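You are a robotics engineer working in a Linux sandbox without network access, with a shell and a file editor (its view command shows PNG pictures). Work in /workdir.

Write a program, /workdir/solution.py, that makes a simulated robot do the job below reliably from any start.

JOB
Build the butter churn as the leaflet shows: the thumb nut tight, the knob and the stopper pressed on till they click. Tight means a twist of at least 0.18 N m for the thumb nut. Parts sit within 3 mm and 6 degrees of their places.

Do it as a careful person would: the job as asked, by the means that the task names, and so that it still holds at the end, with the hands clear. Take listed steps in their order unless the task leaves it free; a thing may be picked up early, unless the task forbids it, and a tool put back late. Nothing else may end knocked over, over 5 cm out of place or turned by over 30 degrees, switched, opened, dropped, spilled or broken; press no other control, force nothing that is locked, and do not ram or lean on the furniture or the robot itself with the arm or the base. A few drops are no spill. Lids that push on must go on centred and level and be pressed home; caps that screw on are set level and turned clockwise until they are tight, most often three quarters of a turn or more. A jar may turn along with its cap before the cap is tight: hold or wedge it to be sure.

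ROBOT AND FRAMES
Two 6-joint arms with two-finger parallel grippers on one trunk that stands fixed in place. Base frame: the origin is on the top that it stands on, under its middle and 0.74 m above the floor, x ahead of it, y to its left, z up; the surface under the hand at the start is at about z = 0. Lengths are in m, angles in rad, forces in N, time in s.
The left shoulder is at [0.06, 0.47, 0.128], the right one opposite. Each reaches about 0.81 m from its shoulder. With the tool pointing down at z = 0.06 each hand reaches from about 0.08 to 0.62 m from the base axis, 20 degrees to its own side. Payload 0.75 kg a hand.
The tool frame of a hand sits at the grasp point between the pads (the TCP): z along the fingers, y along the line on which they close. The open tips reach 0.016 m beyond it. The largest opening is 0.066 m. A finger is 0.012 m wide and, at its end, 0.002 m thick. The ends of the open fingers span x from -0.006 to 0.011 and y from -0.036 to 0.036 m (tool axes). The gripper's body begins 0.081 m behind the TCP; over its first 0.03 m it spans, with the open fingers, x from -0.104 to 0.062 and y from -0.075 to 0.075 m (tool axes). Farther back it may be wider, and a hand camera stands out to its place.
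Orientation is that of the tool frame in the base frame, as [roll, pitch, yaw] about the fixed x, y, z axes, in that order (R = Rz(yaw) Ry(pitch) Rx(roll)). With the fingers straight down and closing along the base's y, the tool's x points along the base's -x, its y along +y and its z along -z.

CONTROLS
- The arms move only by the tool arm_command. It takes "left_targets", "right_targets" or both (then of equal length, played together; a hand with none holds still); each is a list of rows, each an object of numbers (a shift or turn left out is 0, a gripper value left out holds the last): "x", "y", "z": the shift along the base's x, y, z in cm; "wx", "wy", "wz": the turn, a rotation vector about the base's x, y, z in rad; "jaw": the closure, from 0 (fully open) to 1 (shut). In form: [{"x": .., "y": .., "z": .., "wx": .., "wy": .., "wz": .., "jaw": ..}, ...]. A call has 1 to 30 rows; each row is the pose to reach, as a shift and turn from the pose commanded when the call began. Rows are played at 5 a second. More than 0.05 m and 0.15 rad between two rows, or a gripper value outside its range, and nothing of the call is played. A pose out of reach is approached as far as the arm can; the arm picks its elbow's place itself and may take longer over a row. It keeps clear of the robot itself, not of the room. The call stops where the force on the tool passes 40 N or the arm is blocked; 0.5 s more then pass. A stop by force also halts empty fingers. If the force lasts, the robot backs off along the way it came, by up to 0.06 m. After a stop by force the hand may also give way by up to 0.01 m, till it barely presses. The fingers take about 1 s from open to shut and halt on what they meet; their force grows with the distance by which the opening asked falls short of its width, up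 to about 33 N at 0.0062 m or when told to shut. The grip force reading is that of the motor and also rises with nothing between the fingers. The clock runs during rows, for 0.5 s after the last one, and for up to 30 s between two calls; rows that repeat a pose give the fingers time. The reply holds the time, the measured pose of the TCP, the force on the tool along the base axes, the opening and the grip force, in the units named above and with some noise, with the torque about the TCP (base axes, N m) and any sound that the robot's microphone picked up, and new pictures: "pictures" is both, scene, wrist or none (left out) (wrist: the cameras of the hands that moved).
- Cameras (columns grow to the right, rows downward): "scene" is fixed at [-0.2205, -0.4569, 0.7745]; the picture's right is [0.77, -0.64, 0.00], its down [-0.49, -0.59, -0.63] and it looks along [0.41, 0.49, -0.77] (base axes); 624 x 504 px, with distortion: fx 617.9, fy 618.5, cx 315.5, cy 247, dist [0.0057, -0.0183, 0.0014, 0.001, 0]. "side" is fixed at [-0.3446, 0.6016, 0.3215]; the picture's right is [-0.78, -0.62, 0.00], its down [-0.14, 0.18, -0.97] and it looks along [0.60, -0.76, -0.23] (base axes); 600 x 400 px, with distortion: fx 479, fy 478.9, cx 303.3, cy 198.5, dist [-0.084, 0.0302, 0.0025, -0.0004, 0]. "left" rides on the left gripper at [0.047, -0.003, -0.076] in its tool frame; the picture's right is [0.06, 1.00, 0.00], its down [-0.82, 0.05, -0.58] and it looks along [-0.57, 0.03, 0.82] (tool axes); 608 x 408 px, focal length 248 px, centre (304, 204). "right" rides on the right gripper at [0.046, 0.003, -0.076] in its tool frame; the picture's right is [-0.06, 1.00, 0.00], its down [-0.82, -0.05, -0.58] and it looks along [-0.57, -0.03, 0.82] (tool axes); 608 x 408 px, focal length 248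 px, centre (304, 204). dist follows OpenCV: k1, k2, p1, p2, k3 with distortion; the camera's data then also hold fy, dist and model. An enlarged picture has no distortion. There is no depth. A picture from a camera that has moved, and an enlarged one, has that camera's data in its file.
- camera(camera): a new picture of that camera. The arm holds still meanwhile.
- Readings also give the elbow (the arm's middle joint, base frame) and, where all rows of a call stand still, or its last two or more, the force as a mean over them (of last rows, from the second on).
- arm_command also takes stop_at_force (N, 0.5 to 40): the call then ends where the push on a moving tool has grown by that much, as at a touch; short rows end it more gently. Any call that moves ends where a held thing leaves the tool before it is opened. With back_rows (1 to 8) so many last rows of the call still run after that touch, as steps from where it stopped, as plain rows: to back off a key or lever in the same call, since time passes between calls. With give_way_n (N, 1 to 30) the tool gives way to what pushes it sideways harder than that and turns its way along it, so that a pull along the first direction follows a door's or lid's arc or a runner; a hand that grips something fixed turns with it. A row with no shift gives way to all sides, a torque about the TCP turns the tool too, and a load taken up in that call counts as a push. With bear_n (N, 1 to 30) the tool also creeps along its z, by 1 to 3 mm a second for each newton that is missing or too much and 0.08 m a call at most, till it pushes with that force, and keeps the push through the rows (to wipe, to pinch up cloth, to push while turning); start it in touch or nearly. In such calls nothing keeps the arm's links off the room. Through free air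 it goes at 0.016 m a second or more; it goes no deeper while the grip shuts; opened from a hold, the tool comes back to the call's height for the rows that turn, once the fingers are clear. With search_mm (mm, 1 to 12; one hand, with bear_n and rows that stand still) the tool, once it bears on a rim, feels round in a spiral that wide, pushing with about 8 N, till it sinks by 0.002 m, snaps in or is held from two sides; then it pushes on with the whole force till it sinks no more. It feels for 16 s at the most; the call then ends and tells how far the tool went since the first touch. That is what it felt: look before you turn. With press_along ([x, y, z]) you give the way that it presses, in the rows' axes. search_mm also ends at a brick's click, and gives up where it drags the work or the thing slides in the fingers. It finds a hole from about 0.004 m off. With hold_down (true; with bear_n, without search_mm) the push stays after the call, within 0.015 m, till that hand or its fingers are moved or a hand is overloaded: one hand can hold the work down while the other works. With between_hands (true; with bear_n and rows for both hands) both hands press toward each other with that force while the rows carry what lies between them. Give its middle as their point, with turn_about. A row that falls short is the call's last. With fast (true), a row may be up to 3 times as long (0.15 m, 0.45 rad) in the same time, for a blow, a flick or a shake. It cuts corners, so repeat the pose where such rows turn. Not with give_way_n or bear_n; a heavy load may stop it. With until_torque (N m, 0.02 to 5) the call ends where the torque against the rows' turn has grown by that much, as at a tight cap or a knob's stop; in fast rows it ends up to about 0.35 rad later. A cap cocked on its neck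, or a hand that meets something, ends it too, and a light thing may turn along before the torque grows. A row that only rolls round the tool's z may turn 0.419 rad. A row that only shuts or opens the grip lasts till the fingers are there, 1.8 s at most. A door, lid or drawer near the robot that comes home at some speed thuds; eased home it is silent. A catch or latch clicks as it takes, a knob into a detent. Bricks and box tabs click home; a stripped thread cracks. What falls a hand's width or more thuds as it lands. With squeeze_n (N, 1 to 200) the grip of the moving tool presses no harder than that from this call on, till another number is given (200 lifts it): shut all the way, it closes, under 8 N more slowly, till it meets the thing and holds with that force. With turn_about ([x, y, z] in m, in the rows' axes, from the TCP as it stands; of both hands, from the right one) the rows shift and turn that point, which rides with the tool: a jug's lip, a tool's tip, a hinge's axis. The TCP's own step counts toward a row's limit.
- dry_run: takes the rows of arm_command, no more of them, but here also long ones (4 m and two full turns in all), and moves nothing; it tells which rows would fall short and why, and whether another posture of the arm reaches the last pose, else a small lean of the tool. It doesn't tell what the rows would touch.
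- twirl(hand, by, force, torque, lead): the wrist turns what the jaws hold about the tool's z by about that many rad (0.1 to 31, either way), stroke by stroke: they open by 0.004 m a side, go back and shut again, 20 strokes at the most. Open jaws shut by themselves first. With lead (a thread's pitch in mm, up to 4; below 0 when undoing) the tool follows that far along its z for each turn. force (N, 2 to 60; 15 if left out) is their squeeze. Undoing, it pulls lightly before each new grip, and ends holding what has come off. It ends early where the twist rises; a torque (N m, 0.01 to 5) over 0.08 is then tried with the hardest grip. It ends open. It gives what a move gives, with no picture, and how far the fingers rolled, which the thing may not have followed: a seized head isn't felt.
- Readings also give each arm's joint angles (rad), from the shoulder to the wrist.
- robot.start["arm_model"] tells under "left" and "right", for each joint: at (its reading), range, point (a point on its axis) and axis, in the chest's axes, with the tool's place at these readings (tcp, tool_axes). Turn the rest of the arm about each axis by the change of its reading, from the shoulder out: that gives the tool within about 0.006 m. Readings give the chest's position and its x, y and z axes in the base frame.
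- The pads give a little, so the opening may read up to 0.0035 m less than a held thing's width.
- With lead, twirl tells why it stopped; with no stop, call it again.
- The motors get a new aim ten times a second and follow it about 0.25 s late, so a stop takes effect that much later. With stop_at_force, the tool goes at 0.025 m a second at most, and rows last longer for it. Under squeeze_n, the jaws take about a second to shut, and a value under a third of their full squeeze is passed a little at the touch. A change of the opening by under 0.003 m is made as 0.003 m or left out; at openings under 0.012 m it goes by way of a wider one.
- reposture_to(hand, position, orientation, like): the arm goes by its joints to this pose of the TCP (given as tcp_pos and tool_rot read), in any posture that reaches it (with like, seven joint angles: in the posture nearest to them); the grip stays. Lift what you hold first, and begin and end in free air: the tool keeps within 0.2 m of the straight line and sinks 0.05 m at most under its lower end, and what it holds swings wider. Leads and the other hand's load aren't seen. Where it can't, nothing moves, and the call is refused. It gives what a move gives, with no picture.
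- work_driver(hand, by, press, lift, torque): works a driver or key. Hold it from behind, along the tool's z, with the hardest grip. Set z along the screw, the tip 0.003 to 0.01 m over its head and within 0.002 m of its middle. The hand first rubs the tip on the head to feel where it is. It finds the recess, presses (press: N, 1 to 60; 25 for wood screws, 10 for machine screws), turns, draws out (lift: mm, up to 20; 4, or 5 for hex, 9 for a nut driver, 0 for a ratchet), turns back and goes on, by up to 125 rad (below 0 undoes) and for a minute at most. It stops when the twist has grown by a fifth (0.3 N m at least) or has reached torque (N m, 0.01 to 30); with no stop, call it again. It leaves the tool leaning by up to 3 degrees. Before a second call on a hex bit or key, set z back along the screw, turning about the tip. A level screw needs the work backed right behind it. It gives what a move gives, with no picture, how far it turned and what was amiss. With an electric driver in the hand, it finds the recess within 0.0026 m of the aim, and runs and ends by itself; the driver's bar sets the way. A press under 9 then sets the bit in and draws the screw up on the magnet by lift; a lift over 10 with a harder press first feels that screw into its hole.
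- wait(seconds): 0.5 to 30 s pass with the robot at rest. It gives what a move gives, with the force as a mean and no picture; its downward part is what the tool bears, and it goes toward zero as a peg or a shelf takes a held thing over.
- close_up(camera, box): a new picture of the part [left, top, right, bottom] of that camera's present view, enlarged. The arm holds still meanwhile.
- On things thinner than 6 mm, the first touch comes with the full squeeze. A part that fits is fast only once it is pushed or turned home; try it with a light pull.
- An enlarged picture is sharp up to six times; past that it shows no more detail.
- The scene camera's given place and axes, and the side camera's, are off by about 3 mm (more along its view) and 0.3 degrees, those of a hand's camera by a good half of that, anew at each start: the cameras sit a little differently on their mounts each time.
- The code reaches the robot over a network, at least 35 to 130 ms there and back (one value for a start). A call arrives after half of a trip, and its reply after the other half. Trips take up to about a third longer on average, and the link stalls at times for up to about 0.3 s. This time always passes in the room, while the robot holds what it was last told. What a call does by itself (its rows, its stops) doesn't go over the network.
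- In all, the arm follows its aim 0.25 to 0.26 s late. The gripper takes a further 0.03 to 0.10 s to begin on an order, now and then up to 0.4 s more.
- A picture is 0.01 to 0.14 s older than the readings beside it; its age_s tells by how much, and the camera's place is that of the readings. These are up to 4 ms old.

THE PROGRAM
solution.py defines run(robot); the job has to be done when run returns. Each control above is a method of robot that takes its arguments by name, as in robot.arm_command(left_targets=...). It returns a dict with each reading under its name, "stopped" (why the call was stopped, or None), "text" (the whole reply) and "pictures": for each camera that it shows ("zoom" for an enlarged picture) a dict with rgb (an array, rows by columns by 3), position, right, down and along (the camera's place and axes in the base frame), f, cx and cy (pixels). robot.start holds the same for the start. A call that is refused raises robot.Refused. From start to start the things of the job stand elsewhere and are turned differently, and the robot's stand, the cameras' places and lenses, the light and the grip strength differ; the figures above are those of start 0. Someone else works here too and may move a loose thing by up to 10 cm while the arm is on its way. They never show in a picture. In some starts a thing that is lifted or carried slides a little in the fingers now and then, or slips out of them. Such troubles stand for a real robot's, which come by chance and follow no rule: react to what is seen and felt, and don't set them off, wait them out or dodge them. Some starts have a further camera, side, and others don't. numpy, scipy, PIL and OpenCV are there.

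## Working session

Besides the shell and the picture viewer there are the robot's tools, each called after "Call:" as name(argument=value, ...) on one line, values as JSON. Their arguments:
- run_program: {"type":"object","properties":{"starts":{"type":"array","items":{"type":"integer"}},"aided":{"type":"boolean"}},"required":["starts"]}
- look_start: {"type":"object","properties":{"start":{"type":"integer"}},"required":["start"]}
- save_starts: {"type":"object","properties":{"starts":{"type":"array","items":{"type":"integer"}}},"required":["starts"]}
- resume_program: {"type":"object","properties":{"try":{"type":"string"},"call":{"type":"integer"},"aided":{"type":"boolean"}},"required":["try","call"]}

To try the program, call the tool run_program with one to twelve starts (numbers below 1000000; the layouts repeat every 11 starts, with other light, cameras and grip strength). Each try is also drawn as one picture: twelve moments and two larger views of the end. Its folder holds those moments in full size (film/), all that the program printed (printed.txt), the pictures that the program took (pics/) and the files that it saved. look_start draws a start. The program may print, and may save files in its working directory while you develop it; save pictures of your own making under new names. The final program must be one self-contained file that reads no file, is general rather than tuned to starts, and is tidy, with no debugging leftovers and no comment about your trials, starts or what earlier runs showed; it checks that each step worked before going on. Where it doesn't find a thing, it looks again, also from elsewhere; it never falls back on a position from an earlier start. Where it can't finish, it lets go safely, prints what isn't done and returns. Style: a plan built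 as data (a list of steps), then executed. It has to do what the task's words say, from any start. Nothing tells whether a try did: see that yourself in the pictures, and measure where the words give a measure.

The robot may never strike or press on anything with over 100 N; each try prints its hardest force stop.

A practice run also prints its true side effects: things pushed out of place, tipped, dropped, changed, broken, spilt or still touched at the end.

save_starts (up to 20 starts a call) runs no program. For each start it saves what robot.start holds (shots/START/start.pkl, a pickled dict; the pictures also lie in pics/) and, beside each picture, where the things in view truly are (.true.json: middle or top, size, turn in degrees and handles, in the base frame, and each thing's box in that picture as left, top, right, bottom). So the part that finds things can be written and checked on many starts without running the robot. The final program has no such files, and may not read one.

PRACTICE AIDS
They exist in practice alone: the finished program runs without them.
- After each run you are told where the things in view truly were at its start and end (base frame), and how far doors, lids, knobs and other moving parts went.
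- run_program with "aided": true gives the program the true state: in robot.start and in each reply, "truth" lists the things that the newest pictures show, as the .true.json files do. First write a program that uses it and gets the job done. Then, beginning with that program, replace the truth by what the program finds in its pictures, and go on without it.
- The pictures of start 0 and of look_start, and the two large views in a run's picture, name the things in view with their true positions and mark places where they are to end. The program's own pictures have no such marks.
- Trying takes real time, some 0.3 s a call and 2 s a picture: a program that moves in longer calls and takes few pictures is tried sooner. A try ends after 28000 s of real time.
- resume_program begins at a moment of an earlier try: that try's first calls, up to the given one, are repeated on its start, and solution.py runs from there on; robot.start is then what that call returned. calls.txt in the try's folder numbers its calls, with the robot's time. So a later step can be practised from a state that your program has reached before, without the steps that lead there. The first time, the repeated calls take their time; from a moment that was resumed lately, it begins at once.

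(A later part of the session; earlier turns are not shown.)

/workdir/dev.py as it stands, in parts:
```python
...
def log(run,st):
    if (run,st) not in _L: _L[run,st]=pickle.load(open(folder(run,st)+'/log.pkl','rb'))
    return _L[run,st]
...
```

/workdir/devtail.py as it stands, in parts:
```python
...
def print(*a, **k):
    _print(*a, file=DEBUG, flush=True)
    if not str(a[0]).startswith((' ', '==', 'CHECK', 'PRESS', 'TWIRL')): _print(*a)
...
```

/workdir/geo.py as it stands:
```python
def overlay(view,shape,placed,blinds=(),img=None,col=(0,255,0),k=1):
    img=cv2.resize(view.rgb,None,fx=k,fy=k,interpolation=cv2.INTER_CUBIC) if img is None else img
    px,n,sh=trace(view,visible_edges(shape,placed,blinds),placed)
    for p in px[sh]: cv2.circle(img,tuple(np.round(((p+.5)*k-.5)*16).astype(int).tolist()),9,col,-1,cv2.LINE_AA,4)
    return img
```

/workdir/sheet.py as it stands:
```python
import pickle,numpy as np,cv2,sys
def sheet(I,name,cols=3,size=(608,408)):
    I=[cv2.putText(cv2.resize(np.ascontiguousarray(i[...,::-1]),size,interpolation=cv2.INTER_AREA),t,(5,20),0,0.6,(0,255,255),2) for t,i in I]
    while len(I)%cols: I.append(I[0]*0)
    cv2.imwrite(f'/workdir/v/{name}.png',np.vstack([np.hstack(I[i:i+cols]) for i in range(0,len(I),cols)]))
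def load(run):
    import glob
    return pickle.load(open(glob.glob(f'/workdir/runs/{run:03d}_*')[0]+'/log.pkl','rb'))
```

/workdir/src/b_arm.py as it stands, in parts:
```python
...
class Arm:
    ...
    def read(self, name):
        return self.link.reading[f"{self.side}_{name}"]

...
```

Call:
run_program(starts=[0,3,7,9,1,5], aided=true)

```text
start 0: the program ran to its end; ended at 453 s after 337 calls; force stops 0; side effects: churn lid is still touched; picture: runs/016_start0/film.png
truly, at the start (base frame, m): churn pot middle [0.19, -0.031, 0.058], turned -92.0 degrees; churn shaft middle [0.261, -0.317, 0.081], turned -91.0 degrees; wooden dasher middle [0.243, 0.229, 0.016], turned -92.0 degrees; blue spacer middle [0.263, -0.207, 0.011], turned -91.0 degrees; wooden dasher middle [0.227, 0.133, 0.016], turned -92.0 degrees; churn lid middle [0.105, 0.211, 0.018], turned -92.0 degrees; white bush middle [0.207, -0.261, 0.014], turned -91.0 degrees; red crank middle [0.08, -0.255, 0.016], turned -91.0 degrees; steel washer middle [0.139, -0.322, 0.016], turned -91.0 degrees; green stopper middle [0.136, 0.113, 0.016], turned -92.0 degrees; thumb nut middle [0.142, -0.255, 0.012], turned -91.0 degrees; black knob middle [0.148, -0.198, 0.021], turned -91.0 degrees; churn leaflet middle [0.449, -0.028, 0.133], turned -96.0 degrees; dasher tray middle [0.159, 0.184, 0.007], turned -92.0 degrees; shaft tray middle [0.172, -0.261, 0.011], turned -91.0 degrees
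truly, at the end (base frame, m): churn pot middle [0.203, -0.034, 0.058], turned -89.0 degrees; churn shaft middle [0.203, -0.035, 0.097], turned -118.0 degrees; wooden dasher middle [0.203, -0.034, 0.055], turned -58.0 degrees; blue spacer middle [0.203, -0.034, 0.074], turned -25.0 degrees; wooden dasher middle [0.203, -0.034, 0.093], turned 2.0 degrees; churn lid middle [0.201, -0.034, 0.122], turned 41.0 degrees; white bush middle [0.207, -0.262, 0.014], turned -91.0 degrees; red crank middle [0.08, -0.255, 0.016], turned -91.0 degrees; steel washer middle [0.139, -0.323, 0.016], turned -91.0 degrees; green stopper middle [0.136, 0.113, 0.016], turned -92.0 degrees; thumb nut middle [0.142, -0.256, 0.012], turned -91.0 degrees; black knob middle [0.148, -0.199, 0.021], turned -91.0 degrees; churn leaflet middle [0.449, -0.028, 0.133], turned -96.0 degrees; shaft tray middle [0.172, -0.261, 0.011], turned -91.0 degrees; dasher tray middle [0.159, 0.184, 0.007], turned -92.0 degrees
not done: the left arm can't reach [ 0.204 -0.022  0.139]

start 3: the program ran to its end; ended at 568 s after 447 calls; force stops 0; side effects: churn washer is still touched; picture: runs/016_start3/film.png
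truly, at the start (base frame, m): churn pot middle [0.17, -0.044, 0.058], turned -74.0 degrees; churn shaft middle [0.255, -0.327, 0.081], turned -95.0 degrees; wooden dasher middle [0.243, 0.233, 0.016], turned -91.0 degrees; blue spacer middle [0.265, -0.218, 0.011], turned -95.0 degrees; wooden dasher middle [0.229, 0.137, 0.016], turned -91.0 degrees; churn lid middle [0.106, 0.212, 0.018], turned -91.0 degrees; white bush middle [0.205, -0.268, 0.014], turned -95.0 degrees; red crank middle [0.079, -0.252, 0.016], turned -95.0 degrees; steel washer middle [0.133, -0.323, 0.016], turned -95.0 degrees; green stopper middle [0.139, 0.114, 0.016], turned -91.0 degrees; thumb nut middle [0.141, -0.257, 0.012], turned -95.0 degrees; black knob middle [0.151, -0.2, 0.021], turned -95.0 degrees; napkin middle [0.315, 0.443, 0.02], its own corners [[0.324, 0.457, 0.001], [0.218, 0.387, 0.003], [0.215, 0.483, 0.008], [0.319, 0.418, 0.054]], 19% lying open; shaft tray middle [0.17, -0.264, 0.011], turned -95.0 degrees; spice box middle [0.306, 0.397, -0.165], turned -90.0 degrees
truly, at the end (base frame, m): churn pot middle [0.206, -0.04, 0.058], turned -77.0 degrees; churn shaft middle [0.207, -0.041, 0.097], turned -120.0 degrees; wooden dasher middle [0.206, -0.04, 0.055], turned 0.0 degrees; wooden dasher middle [0.207, -0.041, 0.093], turned -57.0 degrees; churn lid middle [0.206, -0.04, 0.122], turned -2.0 degrees; white bush middle [0.207, -0.04, 0.134], turned -89.0 degrees; red crank middle [0.22, -0.064, 0.155], turned -60.0 degrees; steel washer middle [0.169, -0.176, 0.231], turned -96.0 degrees; green stopper middle [0.241, -0.041, 0.126], turned -52.0 degrees; thumb nut middle [0.141, -0.257, 0.012], turned -95.0 degrees; black knob middle [0.151, -0.2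, 0.021], turned -95.0 degrees; dasher tray middle [0.16, 0.186, 0.007], turned -91.0 degrees; shaft tray middle [0.17, -0.264, 0.011], turned -95.0 degrees; napkin middle [0.315, 0.443, 0.02], its own corners [[0.324, 0.457, 0.001], [0.218, 0.387, 0.003], [0.215, 0.483, 0.008], [0.319, 0.418, 0.054]], 19% lying open; churn leaflet middle [0.481, -0.033, 0.133], turned -83.0 degrees; spice box middle [0.306, 0.397, -0.165], turned -90.0 degrees
not done: not found: lid

start 7: the program ran to its end; ended at 41 s after 52 calls; force stops 0; side effects: none; picture: runs/016_start7/film.png
truly, at the start (base frame, m): churn pot middle [0.202, -0.053, 0.058], turned -84.0 degrees; churn shaft middle [0.257, -0.328, 0.081], turned -93.0 degrees; wooden dasher middle [0.255, 0.23, 0.016], turned -90.0 degrees; blue spacer middle [0.262, -0.218, 0.011], turned -93.0 degrees; wooden dasher middle [0.243, 0.134, 0.016], turned -90.0 degrees; churn lid middle [0.118, 0.207, 0.018], turned -90.0 degrees; white bush middle [0.205, -0.27, 0.014], turned -93.0 degrees; red crank middle [0.078, -0.26, 0.016], turned -93.0 degrees; steel washer middle [0.135, -0.329, 0.016], turned -93.0 degrees; green stopper middle [0.153, 0.11, 0.016], turned -90.0 degrees; thumb nut middle [0.14, -0.262, 0.012], turned -93.0 degrees; black knob middle [0.148, -0.205, 0.021], turned -93.0 degrees; napkin middle [0.315, 0.443, 0.02], its own corners [[0.324, 0.457, 0.001], [0.218, 0.387, 0.003], [0.215, 0.483, 0.008], [0.319, 0.418, 0.054]], 19% lying open; shaft tray middle [0.17, -0.269, 0.011], turned -93.0 degrees; churn leaflet middle [0.457, -0.077, 0.133], turned -90.0 degrees; dasher tray middle [0.173, 0.182, 0.007], turned -90.0 degrees
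truly, at the end (base frame, m): churn pot middle [0.202, -0.053, 0.058], turned -84.0 degrees; churn shaft middle [0.257, -0.328, 0.081], turned -93.0 degrees; wooden dasher middle [0.255, 0.23, 0.016], turned -90.0 degrees; blue spacer middle [0.262, -0.218, 0.011], turned -93.0 degrees; wooden dasher middle [0.243, 0.134, 0.016], turned -90.0 degrees; churn lid middle [0.118, 0.207, 0.018], turned -90.0 degrees; white bush middle [0.205, -0.27, 0.014], turned -93.0 degrees; red crank middle [0.078, -0.26, 0.016], turned -93.0 degrees; steel washer middle [0.135, -0.329, 0.016], turned -93.0 degrees; green stopper middle [0.153, 0.11, 0.016], turned -90.0 degrees; thumb nut middle [0.14, -0.262, 0.012], turned -93.0 degrees; black knob middle [0.148, -0.205, 0.021], turned -93.0 degrees; shaft tray middle [0.17, -0.269, 0.011], turned -93.0 degrees; dasher tray middle [0.173, 0.182, 0.007], turned -90.0 degrees; napkin middle [0.315, 0.443, 0.02], its own corners [[0.324, 0.457, 0.001], [0.218, 0.387, 0.003], [0.215, 0.483, 0.008], [0.319, 0.418, 0.054]], 19% lying open; churn leaflet middle [0.457, -0.077, 0.133], turned -90.0 degrees
not done: not found: pot

start 9: the program ran to its end; ended at 428 s after 351 calls; force stops 0; side effects: churn lid is still touched; churn plug is still touched; picture: runs/016_start9/film.png
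truly, at the start (base frame, m): churn pot middle [0.198, -0.051, 0.058], turned -91.0 degrees; churn shaft middle [0.263, -0.306, 0.081], turned -88.0 degrees; wooden dasher middle [0.256, 0.233, 0.016], turned -92.0 degrees; blue spacer middle [0.26, -0.196, 0.011], turned -88.0 degrees; wooden dasher middle [0.24, 0.137, 0.016], turned -92.0 degrees; churn lid middle [0.118, 0.215, 0.018], turned -92.0 degrees; white bush middle [0.206, -0.252, 0.014], turned -88.0 degrees; red crank middle [0.079, -0.252, 0.016], turned -88.0 degrees; steel washer middle [0.141, -0.316, 0.016], turned -88.0 degrees; green stopper middle [0.149, 0.117, 0.016], turned -92.0 degrees; thumb nut middle [0.141, -0.249, 0.012], turned -88.0 degrees; black knob middle [0.145, -0.192, 0.021], turned -88.0 degrees; napkin middle [0.315, 0.443, 0.02], its own corners [[0.324, 0.457, 0.001], [0.218, 0.387, 0.003], [0.215, 0.483, 0.008], [0.319, 0.418, 0.054]], 19% lying open; shaft tray middle [0.171, -0.253, 0.011], turned -88.0 degrees; churn leaflet middle [0.484, -0.052, 0.133], turned -95.0 degrees; spice box middle [0.306, 0.397, -0.165], turned -90.0 degrees
truly, at the end (base frame, m): churn pot middle [0.198, -0.052, 0.058], turned -91.0 degrees; churn shaft middle [0.198, -0.052, 0.097], turned -63.0 degrees; wooden dasher middle [0.198, -0.052, 0.055], turned -63.0 degrees; wooden dasher middle [0.198, -0.052, 0.093], turned -62.0 degrees; churn lid middle [0.197, -0.053, 0.122], turned 13.0 degrees; white bush middle [0.197, -0.053, 0.134], turned -92.0 degrees; red crank middle [0.079, -0.252, 0.016], turned -88.0 degrees; steel washer middle [0.141, -0.316, 0.016], turned -88.0 degrees; green stopper middle [0.231, -0.045, 0.127], turned -46.0 degrees; thumb nut middle [0.141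, -0.249, 0.012], turned -88.0 degrees; black knob middle [0.145, -0.192, 0.021], turned -88.0 degrees; churn leaflet middle [0.484, -0.052, 0.133], turned -95.0 degrees; shaft tray middle [0.171, -0.253, 0.011], turned -88.0 degrees; dasher tray middle [0.172, 0.188, 0.007], turned -92.0 degrees
not done: the stopper doesn't click

start 1: the program ran to its end; ended at 573 s after 458 calls; force stops 0; side effects: churn washer is still touched; picture: runs/016_start1/film.png
truly, at the start (base frame, m): churn pot middle [0.19, -0.036, 0.058], turned -80.0 degrees; churn shaft middle [0.26, -0.311, 0.081], turned -88.0 degrees; wooden dasher middle [0.249, 0.24, 0.016], turned -86.0 degrees; blue spacer middle [0.257, -0.201, 0.011], turned -88.0 degrees; wooden dasher middle [0.243, 0.143, 0.016], turned -86.0 degrees; churn lid middle [0.114, 0.208, 0.018], turned -86.0 degrees; white bush middle [0.204, -0.258, 0.014], turned -88.0 degrees; red crank middle [0.077, -0.257, 0.016], turned -88.0 degrees; steel washer middle [0.139, -0.322, 0.016], turned -88.0 degrees; green stopper middle [0.155, 0.113, 0.016], turned -86.0 degrees; thumb nut middle [0.139, -0.255, 0.012], turned -88.0 degrees; black knob middle [0.142, -0.198, 0.021], turned -88.0 degrees; churn leaflet middle [0.474, -0.049, 0.133], turned -86.0 degrees; dasher tray middle [0.17, 0.186, 0.007], turned -86.0 degrees; shaft tray middle [0.169, -0.259, 0.011], turned -88.0 degrees
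truly, at the end (base frame, m): churn pot middle [0.206, -0.036, 0.058], turned -80.0 degrees; churn shaft middle [0.207, -0.036, 0.097], turned -60.0 degrees; wooden dasher middle [0.207, -0.036, 0.055], turned -61.0 degrees; blue spacer middle [0.207, -0.037, 0.074], turned -16.0 degrees; wooden dasher middle [0.207, -0.036, 0.093], turned -59.0 degrees; churn lid middle [0.207, -0.035, 0.122], turned 39.0 degrees; white bush middle [0.207, -0.036, 0.134], turned -79.0 degrees; red crank middle [0.221, -0.059, 0.155], turned -60.0 degrees; steel washer middle [0.165, -0.176, 0.231], turned -88.0 degrees; green stopper middle [0.234, -0.013, 0.126], turned -78.0 degrees; thumb nut middle [0.139, -0.255, 0.012], turned -88.0 degrees; black knob middle [0.142, -0.198, 0.021], turned -88.0 degrees; dasher tray middle [0.17, 0.186, 0.007], turned -86.0 degrees; shaft tray middle [0.169, -0.259, 0.011], turned -88.0 degrees; napkin middle [0.315, 0.443, 0.02], its own corners [[0.324, 0.457, 0.001], [0.218, 0.387, 0.003], [0.215, 0.483, 0.008], [0.319, 0.418, 0.054]], 19% lying open; churn leaflet middle [0.474, -0.049, 0.133], turned -86.0 degrees
not done: not found: lid

start 5: the program ran to its end; ended at 580 s after 462 calls; force stops 0; side effects: churn washer is still touched; picture: runs/016_start5/film.png
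truly, at the start (base frame, m): churn pot middle [0.202, -0.045, 0.058], turned -81.0 degrees; churn shaft middle [0.275, -0.311, 0.081], turned -92.0 degrees; wooden dasher middle [0.255, 0.23, 0.016], turned -90.0 degrees; blue spacer middle [0.279, -0.201, 0.011], turned -92.0 degrees; wooden dasher middle [0.243, 0.134, 0.016], turned -90.0 degrees; churn lid middle [0.118, 0.207, 0.018], turned -90.0 degrees; white bush middle [0.222, -0.254, 0.014], turned -92.0 degrees; red crank middle [0.096, -0.245, 0.016], turned -92.0 degrees; steel washer middle [0.153, -0.314, 0.016], turned -92.0 degrees; green stopper middle [0.153, 0.11, 0.016], turned -90.0 degrees; thumb nut middle [0.158, -0.247, 0.012], turned -92.0 degrees; black knob middle [0.165, -0.19, 0.021], turned -92.0 degrees; churn leaflet middle [0.453, -0.022, 0.133], turned -93.0 degrees; dasher tray middle [0.173, 0.182, 0.007], turned -90.0 degrees; shaft tray middle [0.187, -0.253, 0.011], turned -92.0 degrees
truly, at the end (base frame, m): churn pot middle [0.202, -0.045, 0.058], turned -81.0 degrees; churn shaft middle [0.201, -0.046, 0.097], turned -62.0 degrees; wooden dasher middle [0.201, -0.046, 0.093], turned -62.0 degrees; blue spacer middle [0.201, -0.046, 0.074], turned -19.0 degrees; wooden dasher middle [0.202, -0.046, 0.055], turned -2.0 degrees; churn lid middle [0.201, -0.046, 0.122], turned 46.0 degrees; white bush middle [0.2, -0.046, 0.134], turned -61.0 degrees; red crank middle [0.211, -0.069, 0.156], turned -62.0 degrees; steel washer middle [0.209, -0.045, 0.164], turned -95.0 degrees; green stopper middle [0.225, -0.021, 0.126], turned -61.0 degrees; thumb nut middle [0.157, -0.247, 0.012], turned -92.0 degrees; black knob middle [0.165, -0.19, 0.021], turned -92.0 degrees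; churn leaflet middle [0.453, -0.022, 0.133], turned -93.0 degrees; dasher tray middle [0.173, 0.182, 0.007], turned -90.0 degrees; shaft tray middle [0.187, -0.253, 0.011], turned -92.0 degrees; napkin middle [0.315, 0.443, 0.02], its own corners [[0.324, 0.457, 0.001], [0.218, 0.387, 0.003], [0.215, 0.483, 0.008], [0.319, 0.418, 0.054]], 19% lying open
not done: the washer isn't seen in the fingers
```

```bash
cd /workdir; for s in 0 3 9 1 5; do echo "#### $s"; grep -E "==|GATE|RUB|CHECK|PRESS|TWIRL|SOUND|STOP|lower to|stance" runs/016_start$s/debug.txt | cut -c1-150; done
```

```text
#### 0
== shaft #45 t 47.2 offsets [ 0.  -0.1  0.1  0.2  0.4  1.2]
   GATE shaft/pot passed by 7.4 in 13 calls
   lower to 19.0 -> 18.7 F [4.0, 12.6, 0.7]
CHECK shaft [-0.3  0.6  0.6]
   stance [30.  0.  0.] place yaw 1
== lower dasher #106 t 127.7 offsets [ 0.  -0.  -0.  -1.4 -0.5 -0.1]
    RUB sank 6.8
   GATE lower dasher/shaft passed by 10.6 in 16 calls
    RUB sank 4.3
   lower to 75.0 -> 73.6 F [2.4, -2.9, 3.9]
CHECK lower dasher [ 0.4  0.1 -0.3]
   stance [30. 18.  0.] place yaw 62
== spacer #159 t 202.1 offsets [ 0.  -0.1  0.1  0.3  0.4  0.9]
   GATE spacer/shaft passed by 10.0 in 12 calls
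   lower to 86.0 -> 84.4 F [1.6, 3.0, 4.6]
CHECK spacer [-0.2  0.1  2. ]
   stance [-60.  18.   0.] place yaw 0
== upper dasher #203 t 259.3 offsets [ 0.   0.3 -0.1 -2.  -0.2 -4.1]
   GATE upper dasher/shaft passed by 6.8 in 7 calls
    RUB sank 5.6
   lower to 81.0 -> 78.5 F [0.6, 0.9, 4.3]
CHECK upper dasher [ 0.1  0.2 -0.3]
   stance [330.  18.   0.] place yaw 62
== lid #259 t 331.6 offsets [ 0.   0.4 -0.2 -2.1  0.1 -5. ]
   GATE lid/shaft passed by 8.4 in 14 calls
    RUB sank 0.7
    RUB sank 7.3
   GATE lid/pot passed by 7.5 in 32 calls
#### 3
== shaft #42 t 44.7 offsets [ 0.   0.2  0.2  1.3  0.6 -0.5]
   GATE shaft/pot passed by 4.9 in 8 calls
   lower to 19.0 -> 18.3 F [4.5, 12.7, 0.9]
CHECK shaft [ 0.8 -0.2  0.4]
   stance [30.  0.  0.] place yaw -2
== lower dasher #84 t 96.4 offsets [ 0.  -0.1 -0.1  3.3  1.4  0.3]
   GATE lower dasher/shaft passed by 7.8 in 13 calls
   lower to 75.0 -> 77.2 F [0.8, -0.9, 4.6]
CHECK lower dasher [-0.5  0.1 -0.7]
   stance [330.  18.   0.] place yaw 59
== spacer #146 t 169.9 offsets [0.  0.2 0.2 1.4 0.7 0. ]
   GATE spacer/shaft passed by 7.5 in 7 calls
   lower to 86.0 -> 86.2 F [0.1, 1.4, 3.9]
CHECK spacer [-0.6 -0.2  2. ]
   stance [-60.  18.   0.] place yaw 1
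== upper dasher #184 t 212.0 offsets [-0.   0.2 -0.3  2.9  2.3 -2.6]
   GATE upper dasher/shaft passed by 8.8 in 11 calls
   lower to 81.0 -> 81.1 F [0.7, -1.9, 4.5]
CHECK upper dasher [-0.  -0.  -0.6]
   stance [30. 18.  0.] place yaw 63
== lid #226 t 264.9 offsets [-0.   0.3 -0.3  2.7  2.4 -3. ]
   GATE lid/shaft passed by 6.4 in 7 calls
   GATE lid/pot passed by 3.8 in 6 calls
   lower to 108.0 -> 109.0 F [2.2, -8.4, 1.6]
CHECK lid [ 1.9 -0.8 -2.1]
   stance [70. 20.  0.] place yaw 63
== bush #276 t 334.2 offsets [ 0.   0.2  0.1  1.3  0.7 -0. ]
   GATE bush/shaft passed by 7.2 in 6 calls
    RUB sank 6.9
   GATE bush/lid passed by 8.9 in 8 calls
   lower to 124.0 -> 125.7 F [7.0, 13.1, 4.2]
CHECK bush [ 0.3 -0.2  1.3]
   stance [ 0. 18.  0.] place yaw 0
== stopper #321 t 386.3 offsets [-0.   0.3 -0.4  2.8  2.5 -3. ]
   GATE stopper/lid passed by 6.2 in 9 calls
PRESS 18 113.91441929427252 []
   #358 SOUND snap
PRESS 24 113.02948593575051 ['snap']
CHECK stopper [ 1.1 -1.4 -0.7]
   stance [20. 18.  0.] place yaw 54
== crank #361 t 435.9 offsets [ 0.   0.2  0.1  1.4  0.8 -0.2]
   GATE crank/shaft passed by 7.8 in 7 calls
   lower to 144.0 -> 144.7 F [3.7, 7.6, 4.7]
CHECK crank [ 0.1 -1.5  3.3]
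   stance [20. 18.  9.] place yaw -59
== washer #411 t 506.5 offsets [ 0.   0.1  0.2  1.4  0.7 -0.2]
#### 9
== shaft #33 t 23.4 offsets [-0.   0.1  0.1  3.7 -3.1 -1.6]
   GATE shaft/pot passed by 6.0 in 12 calls
   lower to 19.0 -> 19.6 F [-1.8, -6.6, -2.0]
CHECK shaft [ 0.2 -0.8  0.1]
   stance [330.   0.   0.] place yaw -1
== lower dasher #80 t 84.6 offsets [-0.   0.  -0.   1.3  0.6  0.1]
   GATE lower dasher/shaft passed by 7.1 in 17 calls
   lower to 75.0 -> 77.2 F [0.6, -3.0, 3.5]
CHECK lower dasher [ 0.1 -0.6 -0. ]
   stance [30. 18.  0.] place yaw 58
== spacer #127 t 145.9 offsets [-0.   0.1  0.1  3.8 -3.5 -0.5]
   GATE spacer/shaft passed by 5.4 in 9 calls
   lower to 86.0 -> 87.7 F [1.4, 1.3, 3.6]
CHECK spacer [-0.8  0.3  1.8]
   stance [-60.  18.   0.] place yaw 1
== upper dasher #169 t 196.9 offsets [ 0.   0.2 -0.1  0.9  1.  -1.7]
   GATE upper dasher/shaft passed by 5.1 in 7 calls
   lower to 81.0 -> 81.6 F [-0.3, 2.9, 1.6]
CHECK upper dasher [-0.4 -0.4 -0.3]
   stance [30. 18.  0.] place yaw 58
== lid #212 t 248.6 offsets [-0.   0.3 -0.1  0.8  1.  -1.7]
   GATE lid/shaft passed by 10.0 in 9 calls
   GATE lid/pot passed by 6.6 in 7 calls
   lower to 108.0 -> 108.7 F [5.5, -14.7, 0.3]
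CHECK lid [-0.  -0.3  0.9]
   stance [50. 20.  0.] place yaw 64
== bush #265 t 319.1 offsets [ 0.   0.1  0.   3.6 -3.5 -0.6]
   GATE bush/shaft passed by 7.7 in 7 calls
   GATE bush/lid passed by 9.1 in 6 calls
   lower to 124.0 -> 124.9 F [5.2, 10.0, 4.0]
CHECK bush [ 0.7 -0.2  1.4]
   stance [ 0. 18.  0.] place yaw 1
== stopper #314 t 379.1 offsets [-0.   0.2 -0.1  1.   1.  -1.4]
   GATE stopper/lid passed by 7.2 in 7 calls
PRESS 18 114.41966605225117 []
PRESS 24 114.28104859459438 []
PRESS 30 114.32269995549814 []
#### 1
== shaft #51 t 48.6 offsets [ 0.   0.2  0.1  3.7 -1.3  3.9]
   GATE shaft/pot passed by 5.3 in 7 calls
   lower to 19.0 -> 18.0 F [2.9, 6.1, 7.6]
CHECK shaft [ 0.5 -0.9 -0.2]
   stance [330.   0.   0.] place yaw -2
== lower dasher #90 t 96.4 offsets [ 0.   0.  -0.  -0.4  1.7  0.8]
    RUB sank 7.6
   GATE lower dasher/shaft passed by 10.9 in 8 calls
    RUB sank 5.4
   lower to 75.0 -> 72.4 F [-0.1, 2.0, 2.6]
CHECK lower dasher [ 0.3  2.6 -0.1]
   stance [30. 18.  0.] place yaw 58
== spacer #135 t 155.7 offsets [ 0.   0.2  0.1  3.8 -1.3  4.4]
   GATE spacer/shaft passed by 7.4 in 4 calls
   lower to 86.0 -> 85.9 F [-0.1, 1.2, 3.7]
CHECK spacer [-0.6 -0.5  2. ]
   stance [-60.  18.   0.] place yaw 5
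== upper dasher #172 t 198.8 offsets [-0.   0.2 -0.1 -0.4  1.8  2. ]
   GATE upper dasher/shaft passed by 7.1 in 14 calls
   lower to 81.0 -> 81.7 F [2.7, -2.7, 3.7]
CHECK upper dasher [-0.4 -0.2 -0.4]
   stance [30. 18.  0.] place yaw 59
== lid #230 t 267.2 offsets [-0.   0.3 -0.2 -0.4  1.9  2. ]
   GATE lid/shaft passed by 6.4 in 11 calls
   GATE lid/pot passed by 4.5 in 16 calls
   lower to 108.0 -> 107.4 F [4.1, -9.6, 1.9]
CHECK lid [-0.5 -0.  -3.4]
   stance [50. 20.  0.] place yaw 81
== bush #288 t 346.3 offsets [ 0.   0.2  0.   3.7 -1.3  4.5]
   GATE bush/shaft passed by 6.7 in 6 calls
   GATE bush/lid passed by 8.4 in 5 calls
   lower to 124.0 -> 125.6 F [6.5, 12.9, 4.3]
CHECK bush [ 0.3 -0.3  2. ]
   stance [ 0. 18.  0.] place yaw 6
== stopper #334 t 399.8 offsets [-0.   0.3 -0.2 -0.5  1.7  2.4]
   GATE stopper/lid passed by 8.2 in 16 calls
PRESS 18 114.516205909307 []
   #380 SOUND snap
PRESS 24 113.47873418256151 ['snap']
CHECK stopper [ 0.5 -1.3 -0.3]
   stance [20. 18.  0.] place yaw 20
== crank #383 t 464.4 offsets [ 0.   0.2  0.   3.8 -1.2  4.4]
   GATE crank/shaft passed by 8.8 in 7 calls
   lower to 144.0 -> 144.5 F [4.8, 9.4, 2.8]
CHECK crank [ 1.1 -0.4  0.4]
   stance [20. 24.  0.] place yaw -38
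== washer #426 t 517.4 offsets [ 0.   0.1  0.   3.9 -1.2  4.5]
#### 5
== shaft #30 t 26.3 offsets [ 0.   0.2  0.2 -0.8 -1.8 -0.6]
   GATE shaft/pot passed by 7.4 in 13 calls
   lower to 19.0 -> 18.2 F [4.8, 11.1, 0.7]
CHECK shaft [-0.7 -0.   0.5]
   stance [330.   0.   0.] place yaw -1
== lower dasher #73 t 81.9 offsets [ 0.  -0.2 -0.1 -1.5 -2.4 -0.8]
   GATE lower dasher/shaft passed by 8.5 in 13 calls
   lower to 75.0 -> 74.7 F [1.6, -1.9, 3.3]
CHECK lower dasher [ 0.  -0.1  0.2]
   stance [330.  12.   0.] place yaw 59
== spacer #131 t 161.0 offsets [-0.   0.2  0.2 -0.5 -2.7  3.4]
   GATE spacer/shaft passed by 8.3 in 10 calls
   lower to 86.0 -> 86.1 F [1.2, 1.3, 3.4]
CHECK spacer [-0.4  0.5  1.8]
   stance [-80.  18.   0.] place yaw -1
== upper dasher #171 t 207.6 offsets [-0.   0.4 -0.2 -2.  -2.8 -0.5]
   GATE upper dasher/shaft passed by 12.3 in 16 calls
   lower to 81.0 -> 80.0 F [0.1, -1.7, 3.0]
CHECK upper dasher [-0.  -0.4 -0.2]
   stance [30. 18.  0.] place yaw 59
== lid #223 t 276.6 offsets [-0.   0.5 -0.3 -1.7 -2.9 -0.2]
   GATE lid/shaft passed by 12.2 in 10 calls
   GATE lid/pot passed by 10.0 in 17 calls
   lower to 108.0 -> 108.6 F [5.6, -13.1, 0.7]
CHECK lid [-0.1 -0.8 -1.5]
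   stance [50. 20.  0.] place yaw 98
== bush #288 t 368.6 offsets [-0.   0.2  0.2 -1.  -2.5  3.8]
   GATE bush/shaft passed by 7.4 in 7 calls
   GATE bush/lid passed by 7.3 in 10 calls
   lower to 124.0 -> 125.9 F [6.3, 11.7, 2.1]
CHECK bush [-0.5 -0.1  1.5]
   stance [-40.  18.   0.] place yaw -6
== stopper #335 t 422.6 offsets [ 0.   0.5 -0.3 -1.5 -3.2  0.6]
   GATE stopper/lid passed by 9.3 in 11 calls
PRESS 18 115.35539534389478 []
   #373 SOUND snap
PRESS 24 114.18872018010721 ['snap']
CHECK stopper [ 0.1 -0.2 -0.1]
   stance [ 0. 18.  0.] place yaw 29
== crank #376 t 472.5 offsets [-0.   0.1  0.2 -0.9 -2.5  3.7]
   GATE crank/shaft passed by 6.7 in 10 calls
   lower to 144.0 -> 144.2 F [7.1, 11.4, 1.2]
CHECK crank [ 0.2 -0.8  0.9]
   stance [20. 18.  0.] place yaw -37
== washer #420 t 526.3 offsets [-0.   0.   0.2 -0.8 -2.7  4. ]
    RUB sank 9.1
```

```bash
cd /workdir && cat runs/016_start7/debug.txt | tail -40; cat show.py
```

```text
     #6 lid s4 0.68/679 d [ 0.2 -0.3 -3.5] err [ 0  4 -1] tilt 0/0.2 yaw -2
     #7 lower dasher s4 0.43/950 d [ 1.   0.  -2.1] err [ 2  0 -1] tilt 0/0.3 yaw -1
     #8 lower dasher s4 0.11/687 NO d [-0.4  0.7 -1.7] err [ 78 165  -2] tilt 0/1.1 yaw -30
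     #9 upper dasher s4 0.10/709 NO d [ 0.  -0.2 -3.9] err [ 78 164  -4] tilt 0/2.3 yaw -30
     #10 stopper s4 0.76/353 d [ 0.5 -0.5 -1.5] err [-1  1 -1] tilt 0/0.7
     #14 upper dasher s4 0.43/925 d [-0.1 -0.7 -0.7] err [-3  1  0] tilt 0/0.3 yaw -1
     #20 nut s4 0.70/260 d [-0.3  0.4  3.2] err [ 24 -10  -4] tilt 0/7.5
     #21 crank s4 0.65/481 d [-0.7 -0.  -2.3] err [ 3  6 -3] tilt 0/3.8 yaw 1
     #22 bush s4 0.59/437 d [-0.2 -0.   1.1] err [-3 14 -2] tilt 0/1.8
     #23 bush s4 0.20/437 NO d [-1.8  0.1  3.2] err [49 64  1] tilt 0/5.0
     #24 bush s4 0.19/460 NO d [ 1.5  2.3 -2.2] err [ 49 -46  -2] tilt 0/5.4
     #25 spacer s4 0.58/567 d [-1.9 -0.5  4.8] err [-6 15  0] tilt 0/1.4
     #26 knob s4 0.75/226 d [-1.  -2.3 12.3] err [-10  10  20] tilt 0/0.4
     #27 shaft s4 0.44/710 d [ 1.1 -0.7 -1.8] err [-8 14 -1] tilt 0/0.7 yaw 0
     #28 shaft s4 0.15/698 NO d [ 0.1 -0.7 -4.2] err [-118  248   -4] tilt 0/1.1 yaw -5
     #29 washer s4 0.11/503 NO d [-0.4 -0.4  0.4] err [140 -22   0] tilt 0/0.4
     #30 washer s4 0.12/471 NO d [-0.2  0.7 -0.5] err [-98 -11  -1] tilt 0/0.2
     #34 washer s4 0.22/474 NO d [ 1.5 -1.7 -8.9] err [141 -10 -14] tilt 0/2.3
     #35 washer s4 0.15/472 NO d [-0.6  0.  -3.5] err [154 -23  -5] tilt 0/1.2
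     #39 washer s4 0.51/472 d [-0.1 -0.4 13.8] err [ 58 289  16] tilt 0/1.4
     #40 washer s4 0.11/471 NO d [-0.4  0.1 -4.2] err [  9 326  -3] tilt 0/0.5
not done: not found: pot
# show.py run start:n[r] ...   (r = raw)
exec(open('/workdir/dev.py').read())
run=int(sys.argv[1]); I=[]
for a in sys.argv[2:]:
    st,ns=a.split(':')
    for n in ns.split(','): I.append(shown(run,int(st),int(n.rstrip('r')),draw=not n.endswith('r')))
sheet(I,'a',2 if len(I)<=6 else 3)
```

```bash
cd /workdir && cat dev.py; echo; sed -n '/== washer/,$p' runs/016_start3/debug.txt | cut -c1-140; sed -n '/== washer/,$p' runs/016_start5/debug.txt | cut -c1-140
```

```text
import pickle,glob,time,sys,json,os
for f in sorted(glob.glob('/workdir/src/*.py'))+['/workdir/geo.py']: exec(compile(open(f).read(),f,'exec'))
from sheet import sheet
np.set_printoptions(suppress=True,linewidth=200,precision=3)
I4=np.eye(4)
def folder(run,st): return f'/workdir/runs/{run:03d}_start{st}'
_L={}
def log(run,st):
    if (run,st) not in _L: _L[run,st]=pickle.load(open(folder(run,st)+'/log.pkl','rb'))
    return _L[run,st]
def picture(run,st,n,cam=None):
    files=sorted([f for f in glob.glob(folder(run,st)+'/pics/*.png') if '/000_' not in f],key=lambda f:int(f.split('/')[-1].split('_')[0]))
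    f=files[[e['n'] for e in log(run,st)['log'] if e['name'] in('camera','close_up')].index(n)]
    return dict(json.load(open(f[:-3]+'json')),rgb=cv2.imread(f)[...,::-1].copy())
def view_of(run,st,f):
    v=View(picture(run,st,f['n'])); v.cover([apply(f['mount'],o) for o in Fingers(f['opening']).outlines]); return v
def shape_of(f): return SHAPES[f['name'].split()[-1]]
def blinds_of(f): return [(SHAPES[k],p) for k,p in f['blinds']]
def shown(run,st,n,k=1,draw=True):
    fs={f['name']:f for f in log(run,st)['fits'] if f['n']==n and f['count']}; img=None
    for f,col in zip(fs.values(),((0,255,0),(255,0,255),(0,255,255))):
        if draw: img=overlay(view_of(run,st,f),shape_of(f),f['pose'],blinds_of(f),img,col,k)
    return (f'{st}#{n} '+' '.join(f"{a[:7]} {f['score']:.2f}" for a,f in fs.items()), picture(run,st,n)['rgb'] if img is None else img)

== washer #411 t 506.5 offsets [ 0.   0.1  0.2  1.4  0.7 -0.2]
     #417 washer s20 0.66/476 d [-0.3 -0.7 -0.7] err [-5  1 -2] tilt 0/0.1
     #417 washer s2 0.66/474 d [ 0.  0. -0.] err [-5  1 -2] tilt 0/0.2
    trim [ 0.1 -0. ] -> [ 0.1 -0. ] in 0
     #419 washer s5 0.84/470 d [-0.2  0.3  0.3] err [-5  1 -1] tilt 0/0.1
   align tol 2.5 miss [-0.3 -0.2] above -1.4 rot [-0.   0.2  0. ]
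    trim [-0.4  0.9] -> [-0.2 -0.4] in 2
     #423 washer s5 0.81/466 d [ 0.1 -0.2 -0. ] err [-5  1 -2] tilt 0/0.2
   align tol 1.2 miss [ 0.1 -0.9] above 0.1 rot [-0.2  0.  -0. ]
     #426 held washer s2 0.85/372 d [ 0.3 -0.1  0.2] err [-4  1 -2] tilt 1/0.8
     #426 held washer s6 0.85/369 d [ 0.3 -0.   0.2] err [-4  1 -2] tilt 1/0.3
     #431 lid s25 0.72/279 d [-0.6  0.2 -0. ] err [-6  3 -3] tilt 0/0.3 yaw -0
     #431 lid s2 0.72/280 d [-0.  0. -0.] err [-6  3 -3] tilt 0/0.4 yaw -2
     #432 crank s3 0.39/369 NO d [ 0.5 -1.5  0.5] err [-6  3 -2] tilt 6/0.5 yaw 2
     #432 crank s3 0.39/369 NO d [ 0.5 -1.5  0.5] err [-6  3 -2] tilt 6/0.5 yaw 2
     #439 lid s4 0.20/474 NO d [-0.4 -0.4  0.5] err [ -1 -21  -2] tilt 0/1.7 yaw -33
     #446 lid s4 0.18/478 NO d [ 1.2 -0.1  1.1] err [ 142 -104   -2] tilt 0/3.6 yaw -103
     #447 lid s4 0.19/418 NO d [-0.8  1.8 -3.1] err [-18 -43  -4] tilt 0/1.7 yaw -52
not done: not found: lid
== washer #420 t 526.3 offsets [-0.   0.   0.2 -0.8 -2.7  4. ]
     #426 washer s20 0.71/476 d [-0.2 -0.4 -0.2] err [ 8 -2 -1] tilt 0/0.2
     #426 washer s2 0.71/476 d [0. 0. 0.] err [ 8 -2 -1] tilt 0/0.2
    trim [0.4 0.1] -> [0.4 0.1] in 0
     #428 washer s5 0.84/468 d [-0.1 -0.1  0.2] err [ 8 -2 -1] tilt 0/0.1
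   align tol 2.5 miss [ 0.8 -0.3] above -0.7 rot [-0.1  0.2  0.1]
    trim [ 0.  -0.3] -> [ 0.  -0.3] in 0
     #430 washer s5 0.81/466 d [ 0.2 -0.1  0.2] err [ 8 -2  0] tilt 0/0.2
   align tol 1.2 miss [ 0.5 -0.4] above 0.2 rot [ 0.2 -0.4 -0. ]
     #433 held washer s2 0.84/372 d [ 0.2 -0.1 -0.2] err [ 8 -1  0] tilt 1/0.6
     #433 held washer s6 0.85/370 d [ 0.2 -0.1 -0.2] err [ 8 -1  0] tilt 1/0.6
     #438 lid s25 0.77/297 d [ 0.1 -0.2  0.2] err [10 -2 -2] tilt 0/0.4 yaw -3
     #438 lid s2 0.75/307 d [-0. -0. -0.] err [10 -2 -2] tilt 0/0.4 yaw -9
     #439 crank s3 0.48/356 d [ 0.5 -1.2  0.6] err [11 -2 -2] tilt 4/0.2 yaw 1
    dip -3.1 -> -1.6 dq [ 2 -4  1 -2  3  3]
    dip -1.5 -> -3.2 dq [ 0 -7  0  1  0 -2]
    trim [-0.1  0.6] -> [-0.1  0.6] in 0
     #445 held washer s2 0.64/363 d [-0.   0.1  0.1] err [11 -1 -1] tilt 0/0.4
     #445 held washer s6 0.63/368 d [-0.1  0.1  0.2] err [11 -1 -1] tilt 0/3.2
     #445 crank s4 0.43/52 d [-0.2  0.4  0.1] err [11 -2 -1] tilt 4/0.1 yaw 1
   align tol 1.5 miss [-0.2  0.8] above 1.9 rot [-0.2  0.4 -0.1]
    dip 4.9 -> 3.6 dq [ 0  8 -1  0  1  0]
    trim [-0.7  0.2] -> [0.1 0.5] in 3
     #450 held washer s2 0.58/363 d [ 0.   0.1 -0. ] err [10 -1 -1] tilt 0/0.3
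     #450 crank s4 0.49/58 d [2.1 0.3 0.1] err [11 -3 -1] tilt 4/0.1 yaw -5
   align tol 0.7 miss [2.2 0.8] above 6.5 rot [ 0.2  0.2 -0.4]
    dip 2.5 -> 3.5 dq [-1  9 -2  1  2  1]
    trim [2.1 0.9] -> [-0.1  0.1] in 2
     #454 held washer s2 0.59/361 d [-0.1 -0.1  0.1] err [10 -1 -1] tilt 1/0.8
     #454 crank s4 0.53/31 d [ 2.3 -1.4  0. ] err [11 -5 -1] tilt 4/0.1 yaw -10
   align tol 0.7 miss [ 2.5 -1.1] above 2.1 rot [ 0.4  0.7 -0.2]
    dip -1.9 -> -0.9 dq [-1 -1 -1  0  0  0]
    trim [ 2.2 -1.2] -> [-0.5 -0.7] in 3
     #459 held washer s2 0.63/361 d [ 0.  -0.   0.1] err [10 -1 -1] tilt 1/1.7
     #459 crank s4 0.52/76 d [-4.5  0.8  0.4] err [10 -3 -1] tilt 4/0.2 yaw -2
   align tol 0.7 miss [-4.6  0.2] above 3.2 rot [ 0.3  1.6 -0.2]
    dip 11.2 -> 6.1 dq [-1 15 -3  0  2  1]
    RUB sank 9.1
     #462 held washer s2 0.18/367 NO d [-0.6 -0.4  0.1] err [10 -2 -2] tilt 57/2.2
     #462 held washer s6 0.24/361 NO d [-2.2 -0.4  5.8] err [ 8 -2  4] tilt 57/5.6
not done: the washer isn't seen in the fingers
```

```bash
cd /workdir && python3 show.py 16 3:431,432 5:439,445,450,454r
```

```text
(no output)
```

View /workdir/v/a.png

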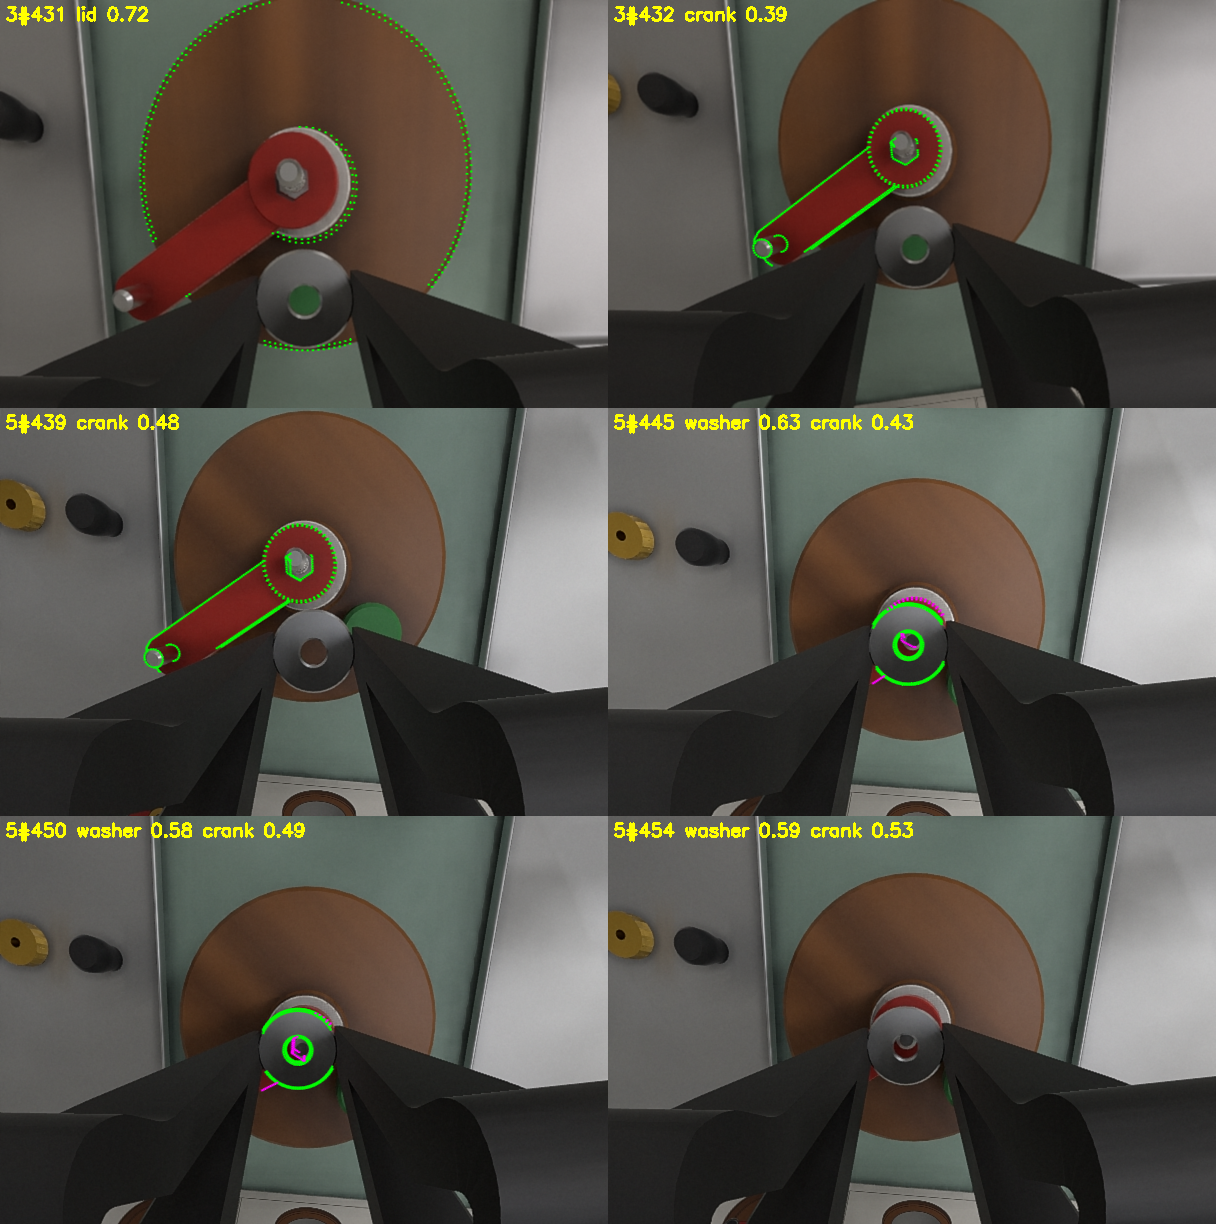

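```bash
cd /workdir && sed -n '/== stopper/,$p' runs/016_start9/debug.txt | cut -c1-140 | tail -22; python3 - <<'E'
exec(open('dev.py').read())
for st in (9,3,1,5):
    for e in log(16,st)['log']:
        if 'bear_n' in e['kw']:
            r=e['r']; print(st,e['n'],e['kw']['bear_n'],r['clock'],r['left_tcp_pos'],r['left_contact_force'],r['left_grip_width'],[l for l in r['text'].split('\n') if not l.startswith(('left','right','chest','clock'))][:3])
E
tail -32 runs/016_start0/debug.txt | cut -c1-140
```

```text
   align tol 1.2 miss [0.2 0.2] above -0.5 rot [-0.1  0.1  0.2]
     #329 held stopper s2 0.81/213 d [ 0.2 -0.   0.1] err [-5 -3 -1] tilt 1/0.5
     #329 held stopper s6 0.81/213 d [ 0.2 -0.   0.1] err [-5 -3 -1] tilt 1/0.6
     #334 lid s25 0.55/440 d [-9.4 -7.4  0.1] err [-6 -3 -3] tilt 0/0.2 yaw -0
     #334 lid s2 0.61/419 d [-0. -0.  0.] err [-6 -3 -3] tilt 0/0.8 yaw -1
    dip -2.8 -> -3.7 dq [ 1 -8  2  0 -6  1]
    trim [-0.9 -3.5] -> [ 0.2 -0.4] in 2
     #341 held stopper s2 0.73/206 d [ 0.   0.1 -0.1] err [-7 -3 -2] tilt 2/1.2
     #341 lid s4 0.63/322 d [-0.1 -0.6  0. ] err [-7 -3 -2] tilt 0/0.1 yaw -1
   align tol 1.5 miss [ 0.4 -0.3] above 1.6 rot [ 1.2  0.2 -0.1]
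    trim [ 0.7 -0.2] -> [-0.4 -0.1] in 3
     #346 held stopper s2 0.67/205 d [ 0.  -0.1  0.2] err [-6 -4 -2] tilt 1/0.6
     #346 lid s4 0.60/233 d [-0.  -0.3 -0.1] err [-7 -4 -2] tilt 0/0.2 yaw -1
   align tol 0.7 miss [0.  0.3] above 3.6 rot [ 0.4  0.5 -0.2]
    dip 11.6 -> 10.5 dq [-1 18  2  0 -7 -1]
     #348 held stopper s2 0.62/204 d [-0.  -0.1  0.2] err [-7 -3 -1] tilt 1/1.0
     #348 lid s4 0.59/219 d [-0.3 -0.8  0.4] err [-7 -3 -2] tilt 0/0.2 yaw -0
   GATE stopper/lid passed by 7.2 in 7 calls
PRESS 18 114.41966605225117 []
PRESS 24 114.28104859459438 []
PRESS 30 114.32269995549814 []
not done: the stopper doesn't click
9 349 18 422.1 [0.2333, -0.0436, 0.1399] [3.4, -1.3, 22.6] 0.0224 []
9 350 24 425.1 [0.2335, -0.0441, 0.1397] [3.3, 2.1, 30.1] 0.0224 []
9 351 30 428.0 [0.2335, -0.0442, 0.1397] [2.2, 1.2, 35.0] 0.0224 []
3 357 18 429.6 [0.2445, -0.0476, 0.14] [1.8, -1.1, 21.3] 0.0221 []
3 358 24 432.7 [0.2452, -0.049, 0.1391] [1.6, 1.9, 28.2] 0.0221 ['heard: snap']
1 379 18 457.6 [0.2402, -0.0192, 0.1421] [4.1, -4.7, 23.5] 0.0221 []
1 380 24 460.6 [0.2402, -0.0199, 0.1411] [4.3, -1.3, 28.9] 0.0221 ['heard: snap']
5 372 18 466.3 [0.2376, -0.008, 0.146] [3.2, -0.8, 23.0] 0.0224 []
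5 373 24 469.4 [0.2378, -0.008, 0.1447] [3.8, -1.7, 28.6] 0.0224 ['heard: snap']
     #318 pot s8 0.00/0 NO d 
   align tol 0.7 miss [1.6 0. ] above 3.4 rot [ 0.6  0.8 -0. ]
    dip 11.4 -> 2.2 dq [-2  6 -1  3 -5 -1]
    RUB sank 0.7
     #321 held lid s2 0.56/488 d [-0.2 -0.  -0.2] err [ 4  2 -3] tilt 1/0.8 yaw 0
     #321 pot s4 0.00/0 NO d 
     #321 pot s8 0.00/0 NO d 
    dip -4.0 -> -6.8 dq [ -2 -13   0  -2  -2   1]
    dip 2.9 -> 1.9 dq [-1  0  7  2 -9 -5]
    trim [0.6 1.1] -> [-0.2 -0.4] in 2
     #326 held lid s2 0.59/491 d [ 0.1 -0.  -0.1] err [ 4  2 -2] tilt 1/0.8 yaw 0
     #326 pot s4 0.00/0 NO d 
     #326 pot s8 0.00/0 NO d 
   align tol 0.7 miss [ 1.  -0.7] above 3.6 rot [ 0.7 -0.2 -0.4]
    trim [ 1.  -0.7] -> [0.7 0.2] in 3
     #330 held lid s2 0.57/487 d [-0. -0.  0.] err [ 4  3 -2] tilt 1/0.9 yaw -0
     #330 pot s4 0.00/0 NO d 
     #330 pot s8 0.00/0 NO d 
   align tol 0.7 miss [ 2.3 -0.7] above 2.2 rot [ 0.9 -0.   0.2]
    dip -1.8 -> -2.4 dq [-2  0 -8 -1  4 -1]
    trim [0.8 0.2] -> [-0.   0.3] in 2
     #334 held lid s2 0.58/488 d [0. 0. 0.] err [ 4  3 -2] tilt 2/1.2 yaw -0
     #334 pot s4 0.00/0 NO d 
     #334 pot s8 0.00/0 NO d 
   align tol 0.7 miss [ 1.3 -0.3] above 5.1 rot [1.2 0.3 0.1]
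    dip 13.1 -> 4.1 dq [-3 11 -3  0 -3 11]
    RUB sank 7.3
     #337 held lid s2 0.57/474 d [ 0.  -0.4 -0.4] err [ 4  3 -2] tilt 0/0.3 yaw 2
     #337 pot s4 0.00/0 NO d 
     #337 pot s8 0.31/59 NO d [-6.9 -7.  -0. ] err [-5 -4 -2] tilt 0/0.0
   GATE lid/pot passed by 7.5 in 32 calls
not done: the left arm can't reach [ 0.204 -0.022  0.139]
```

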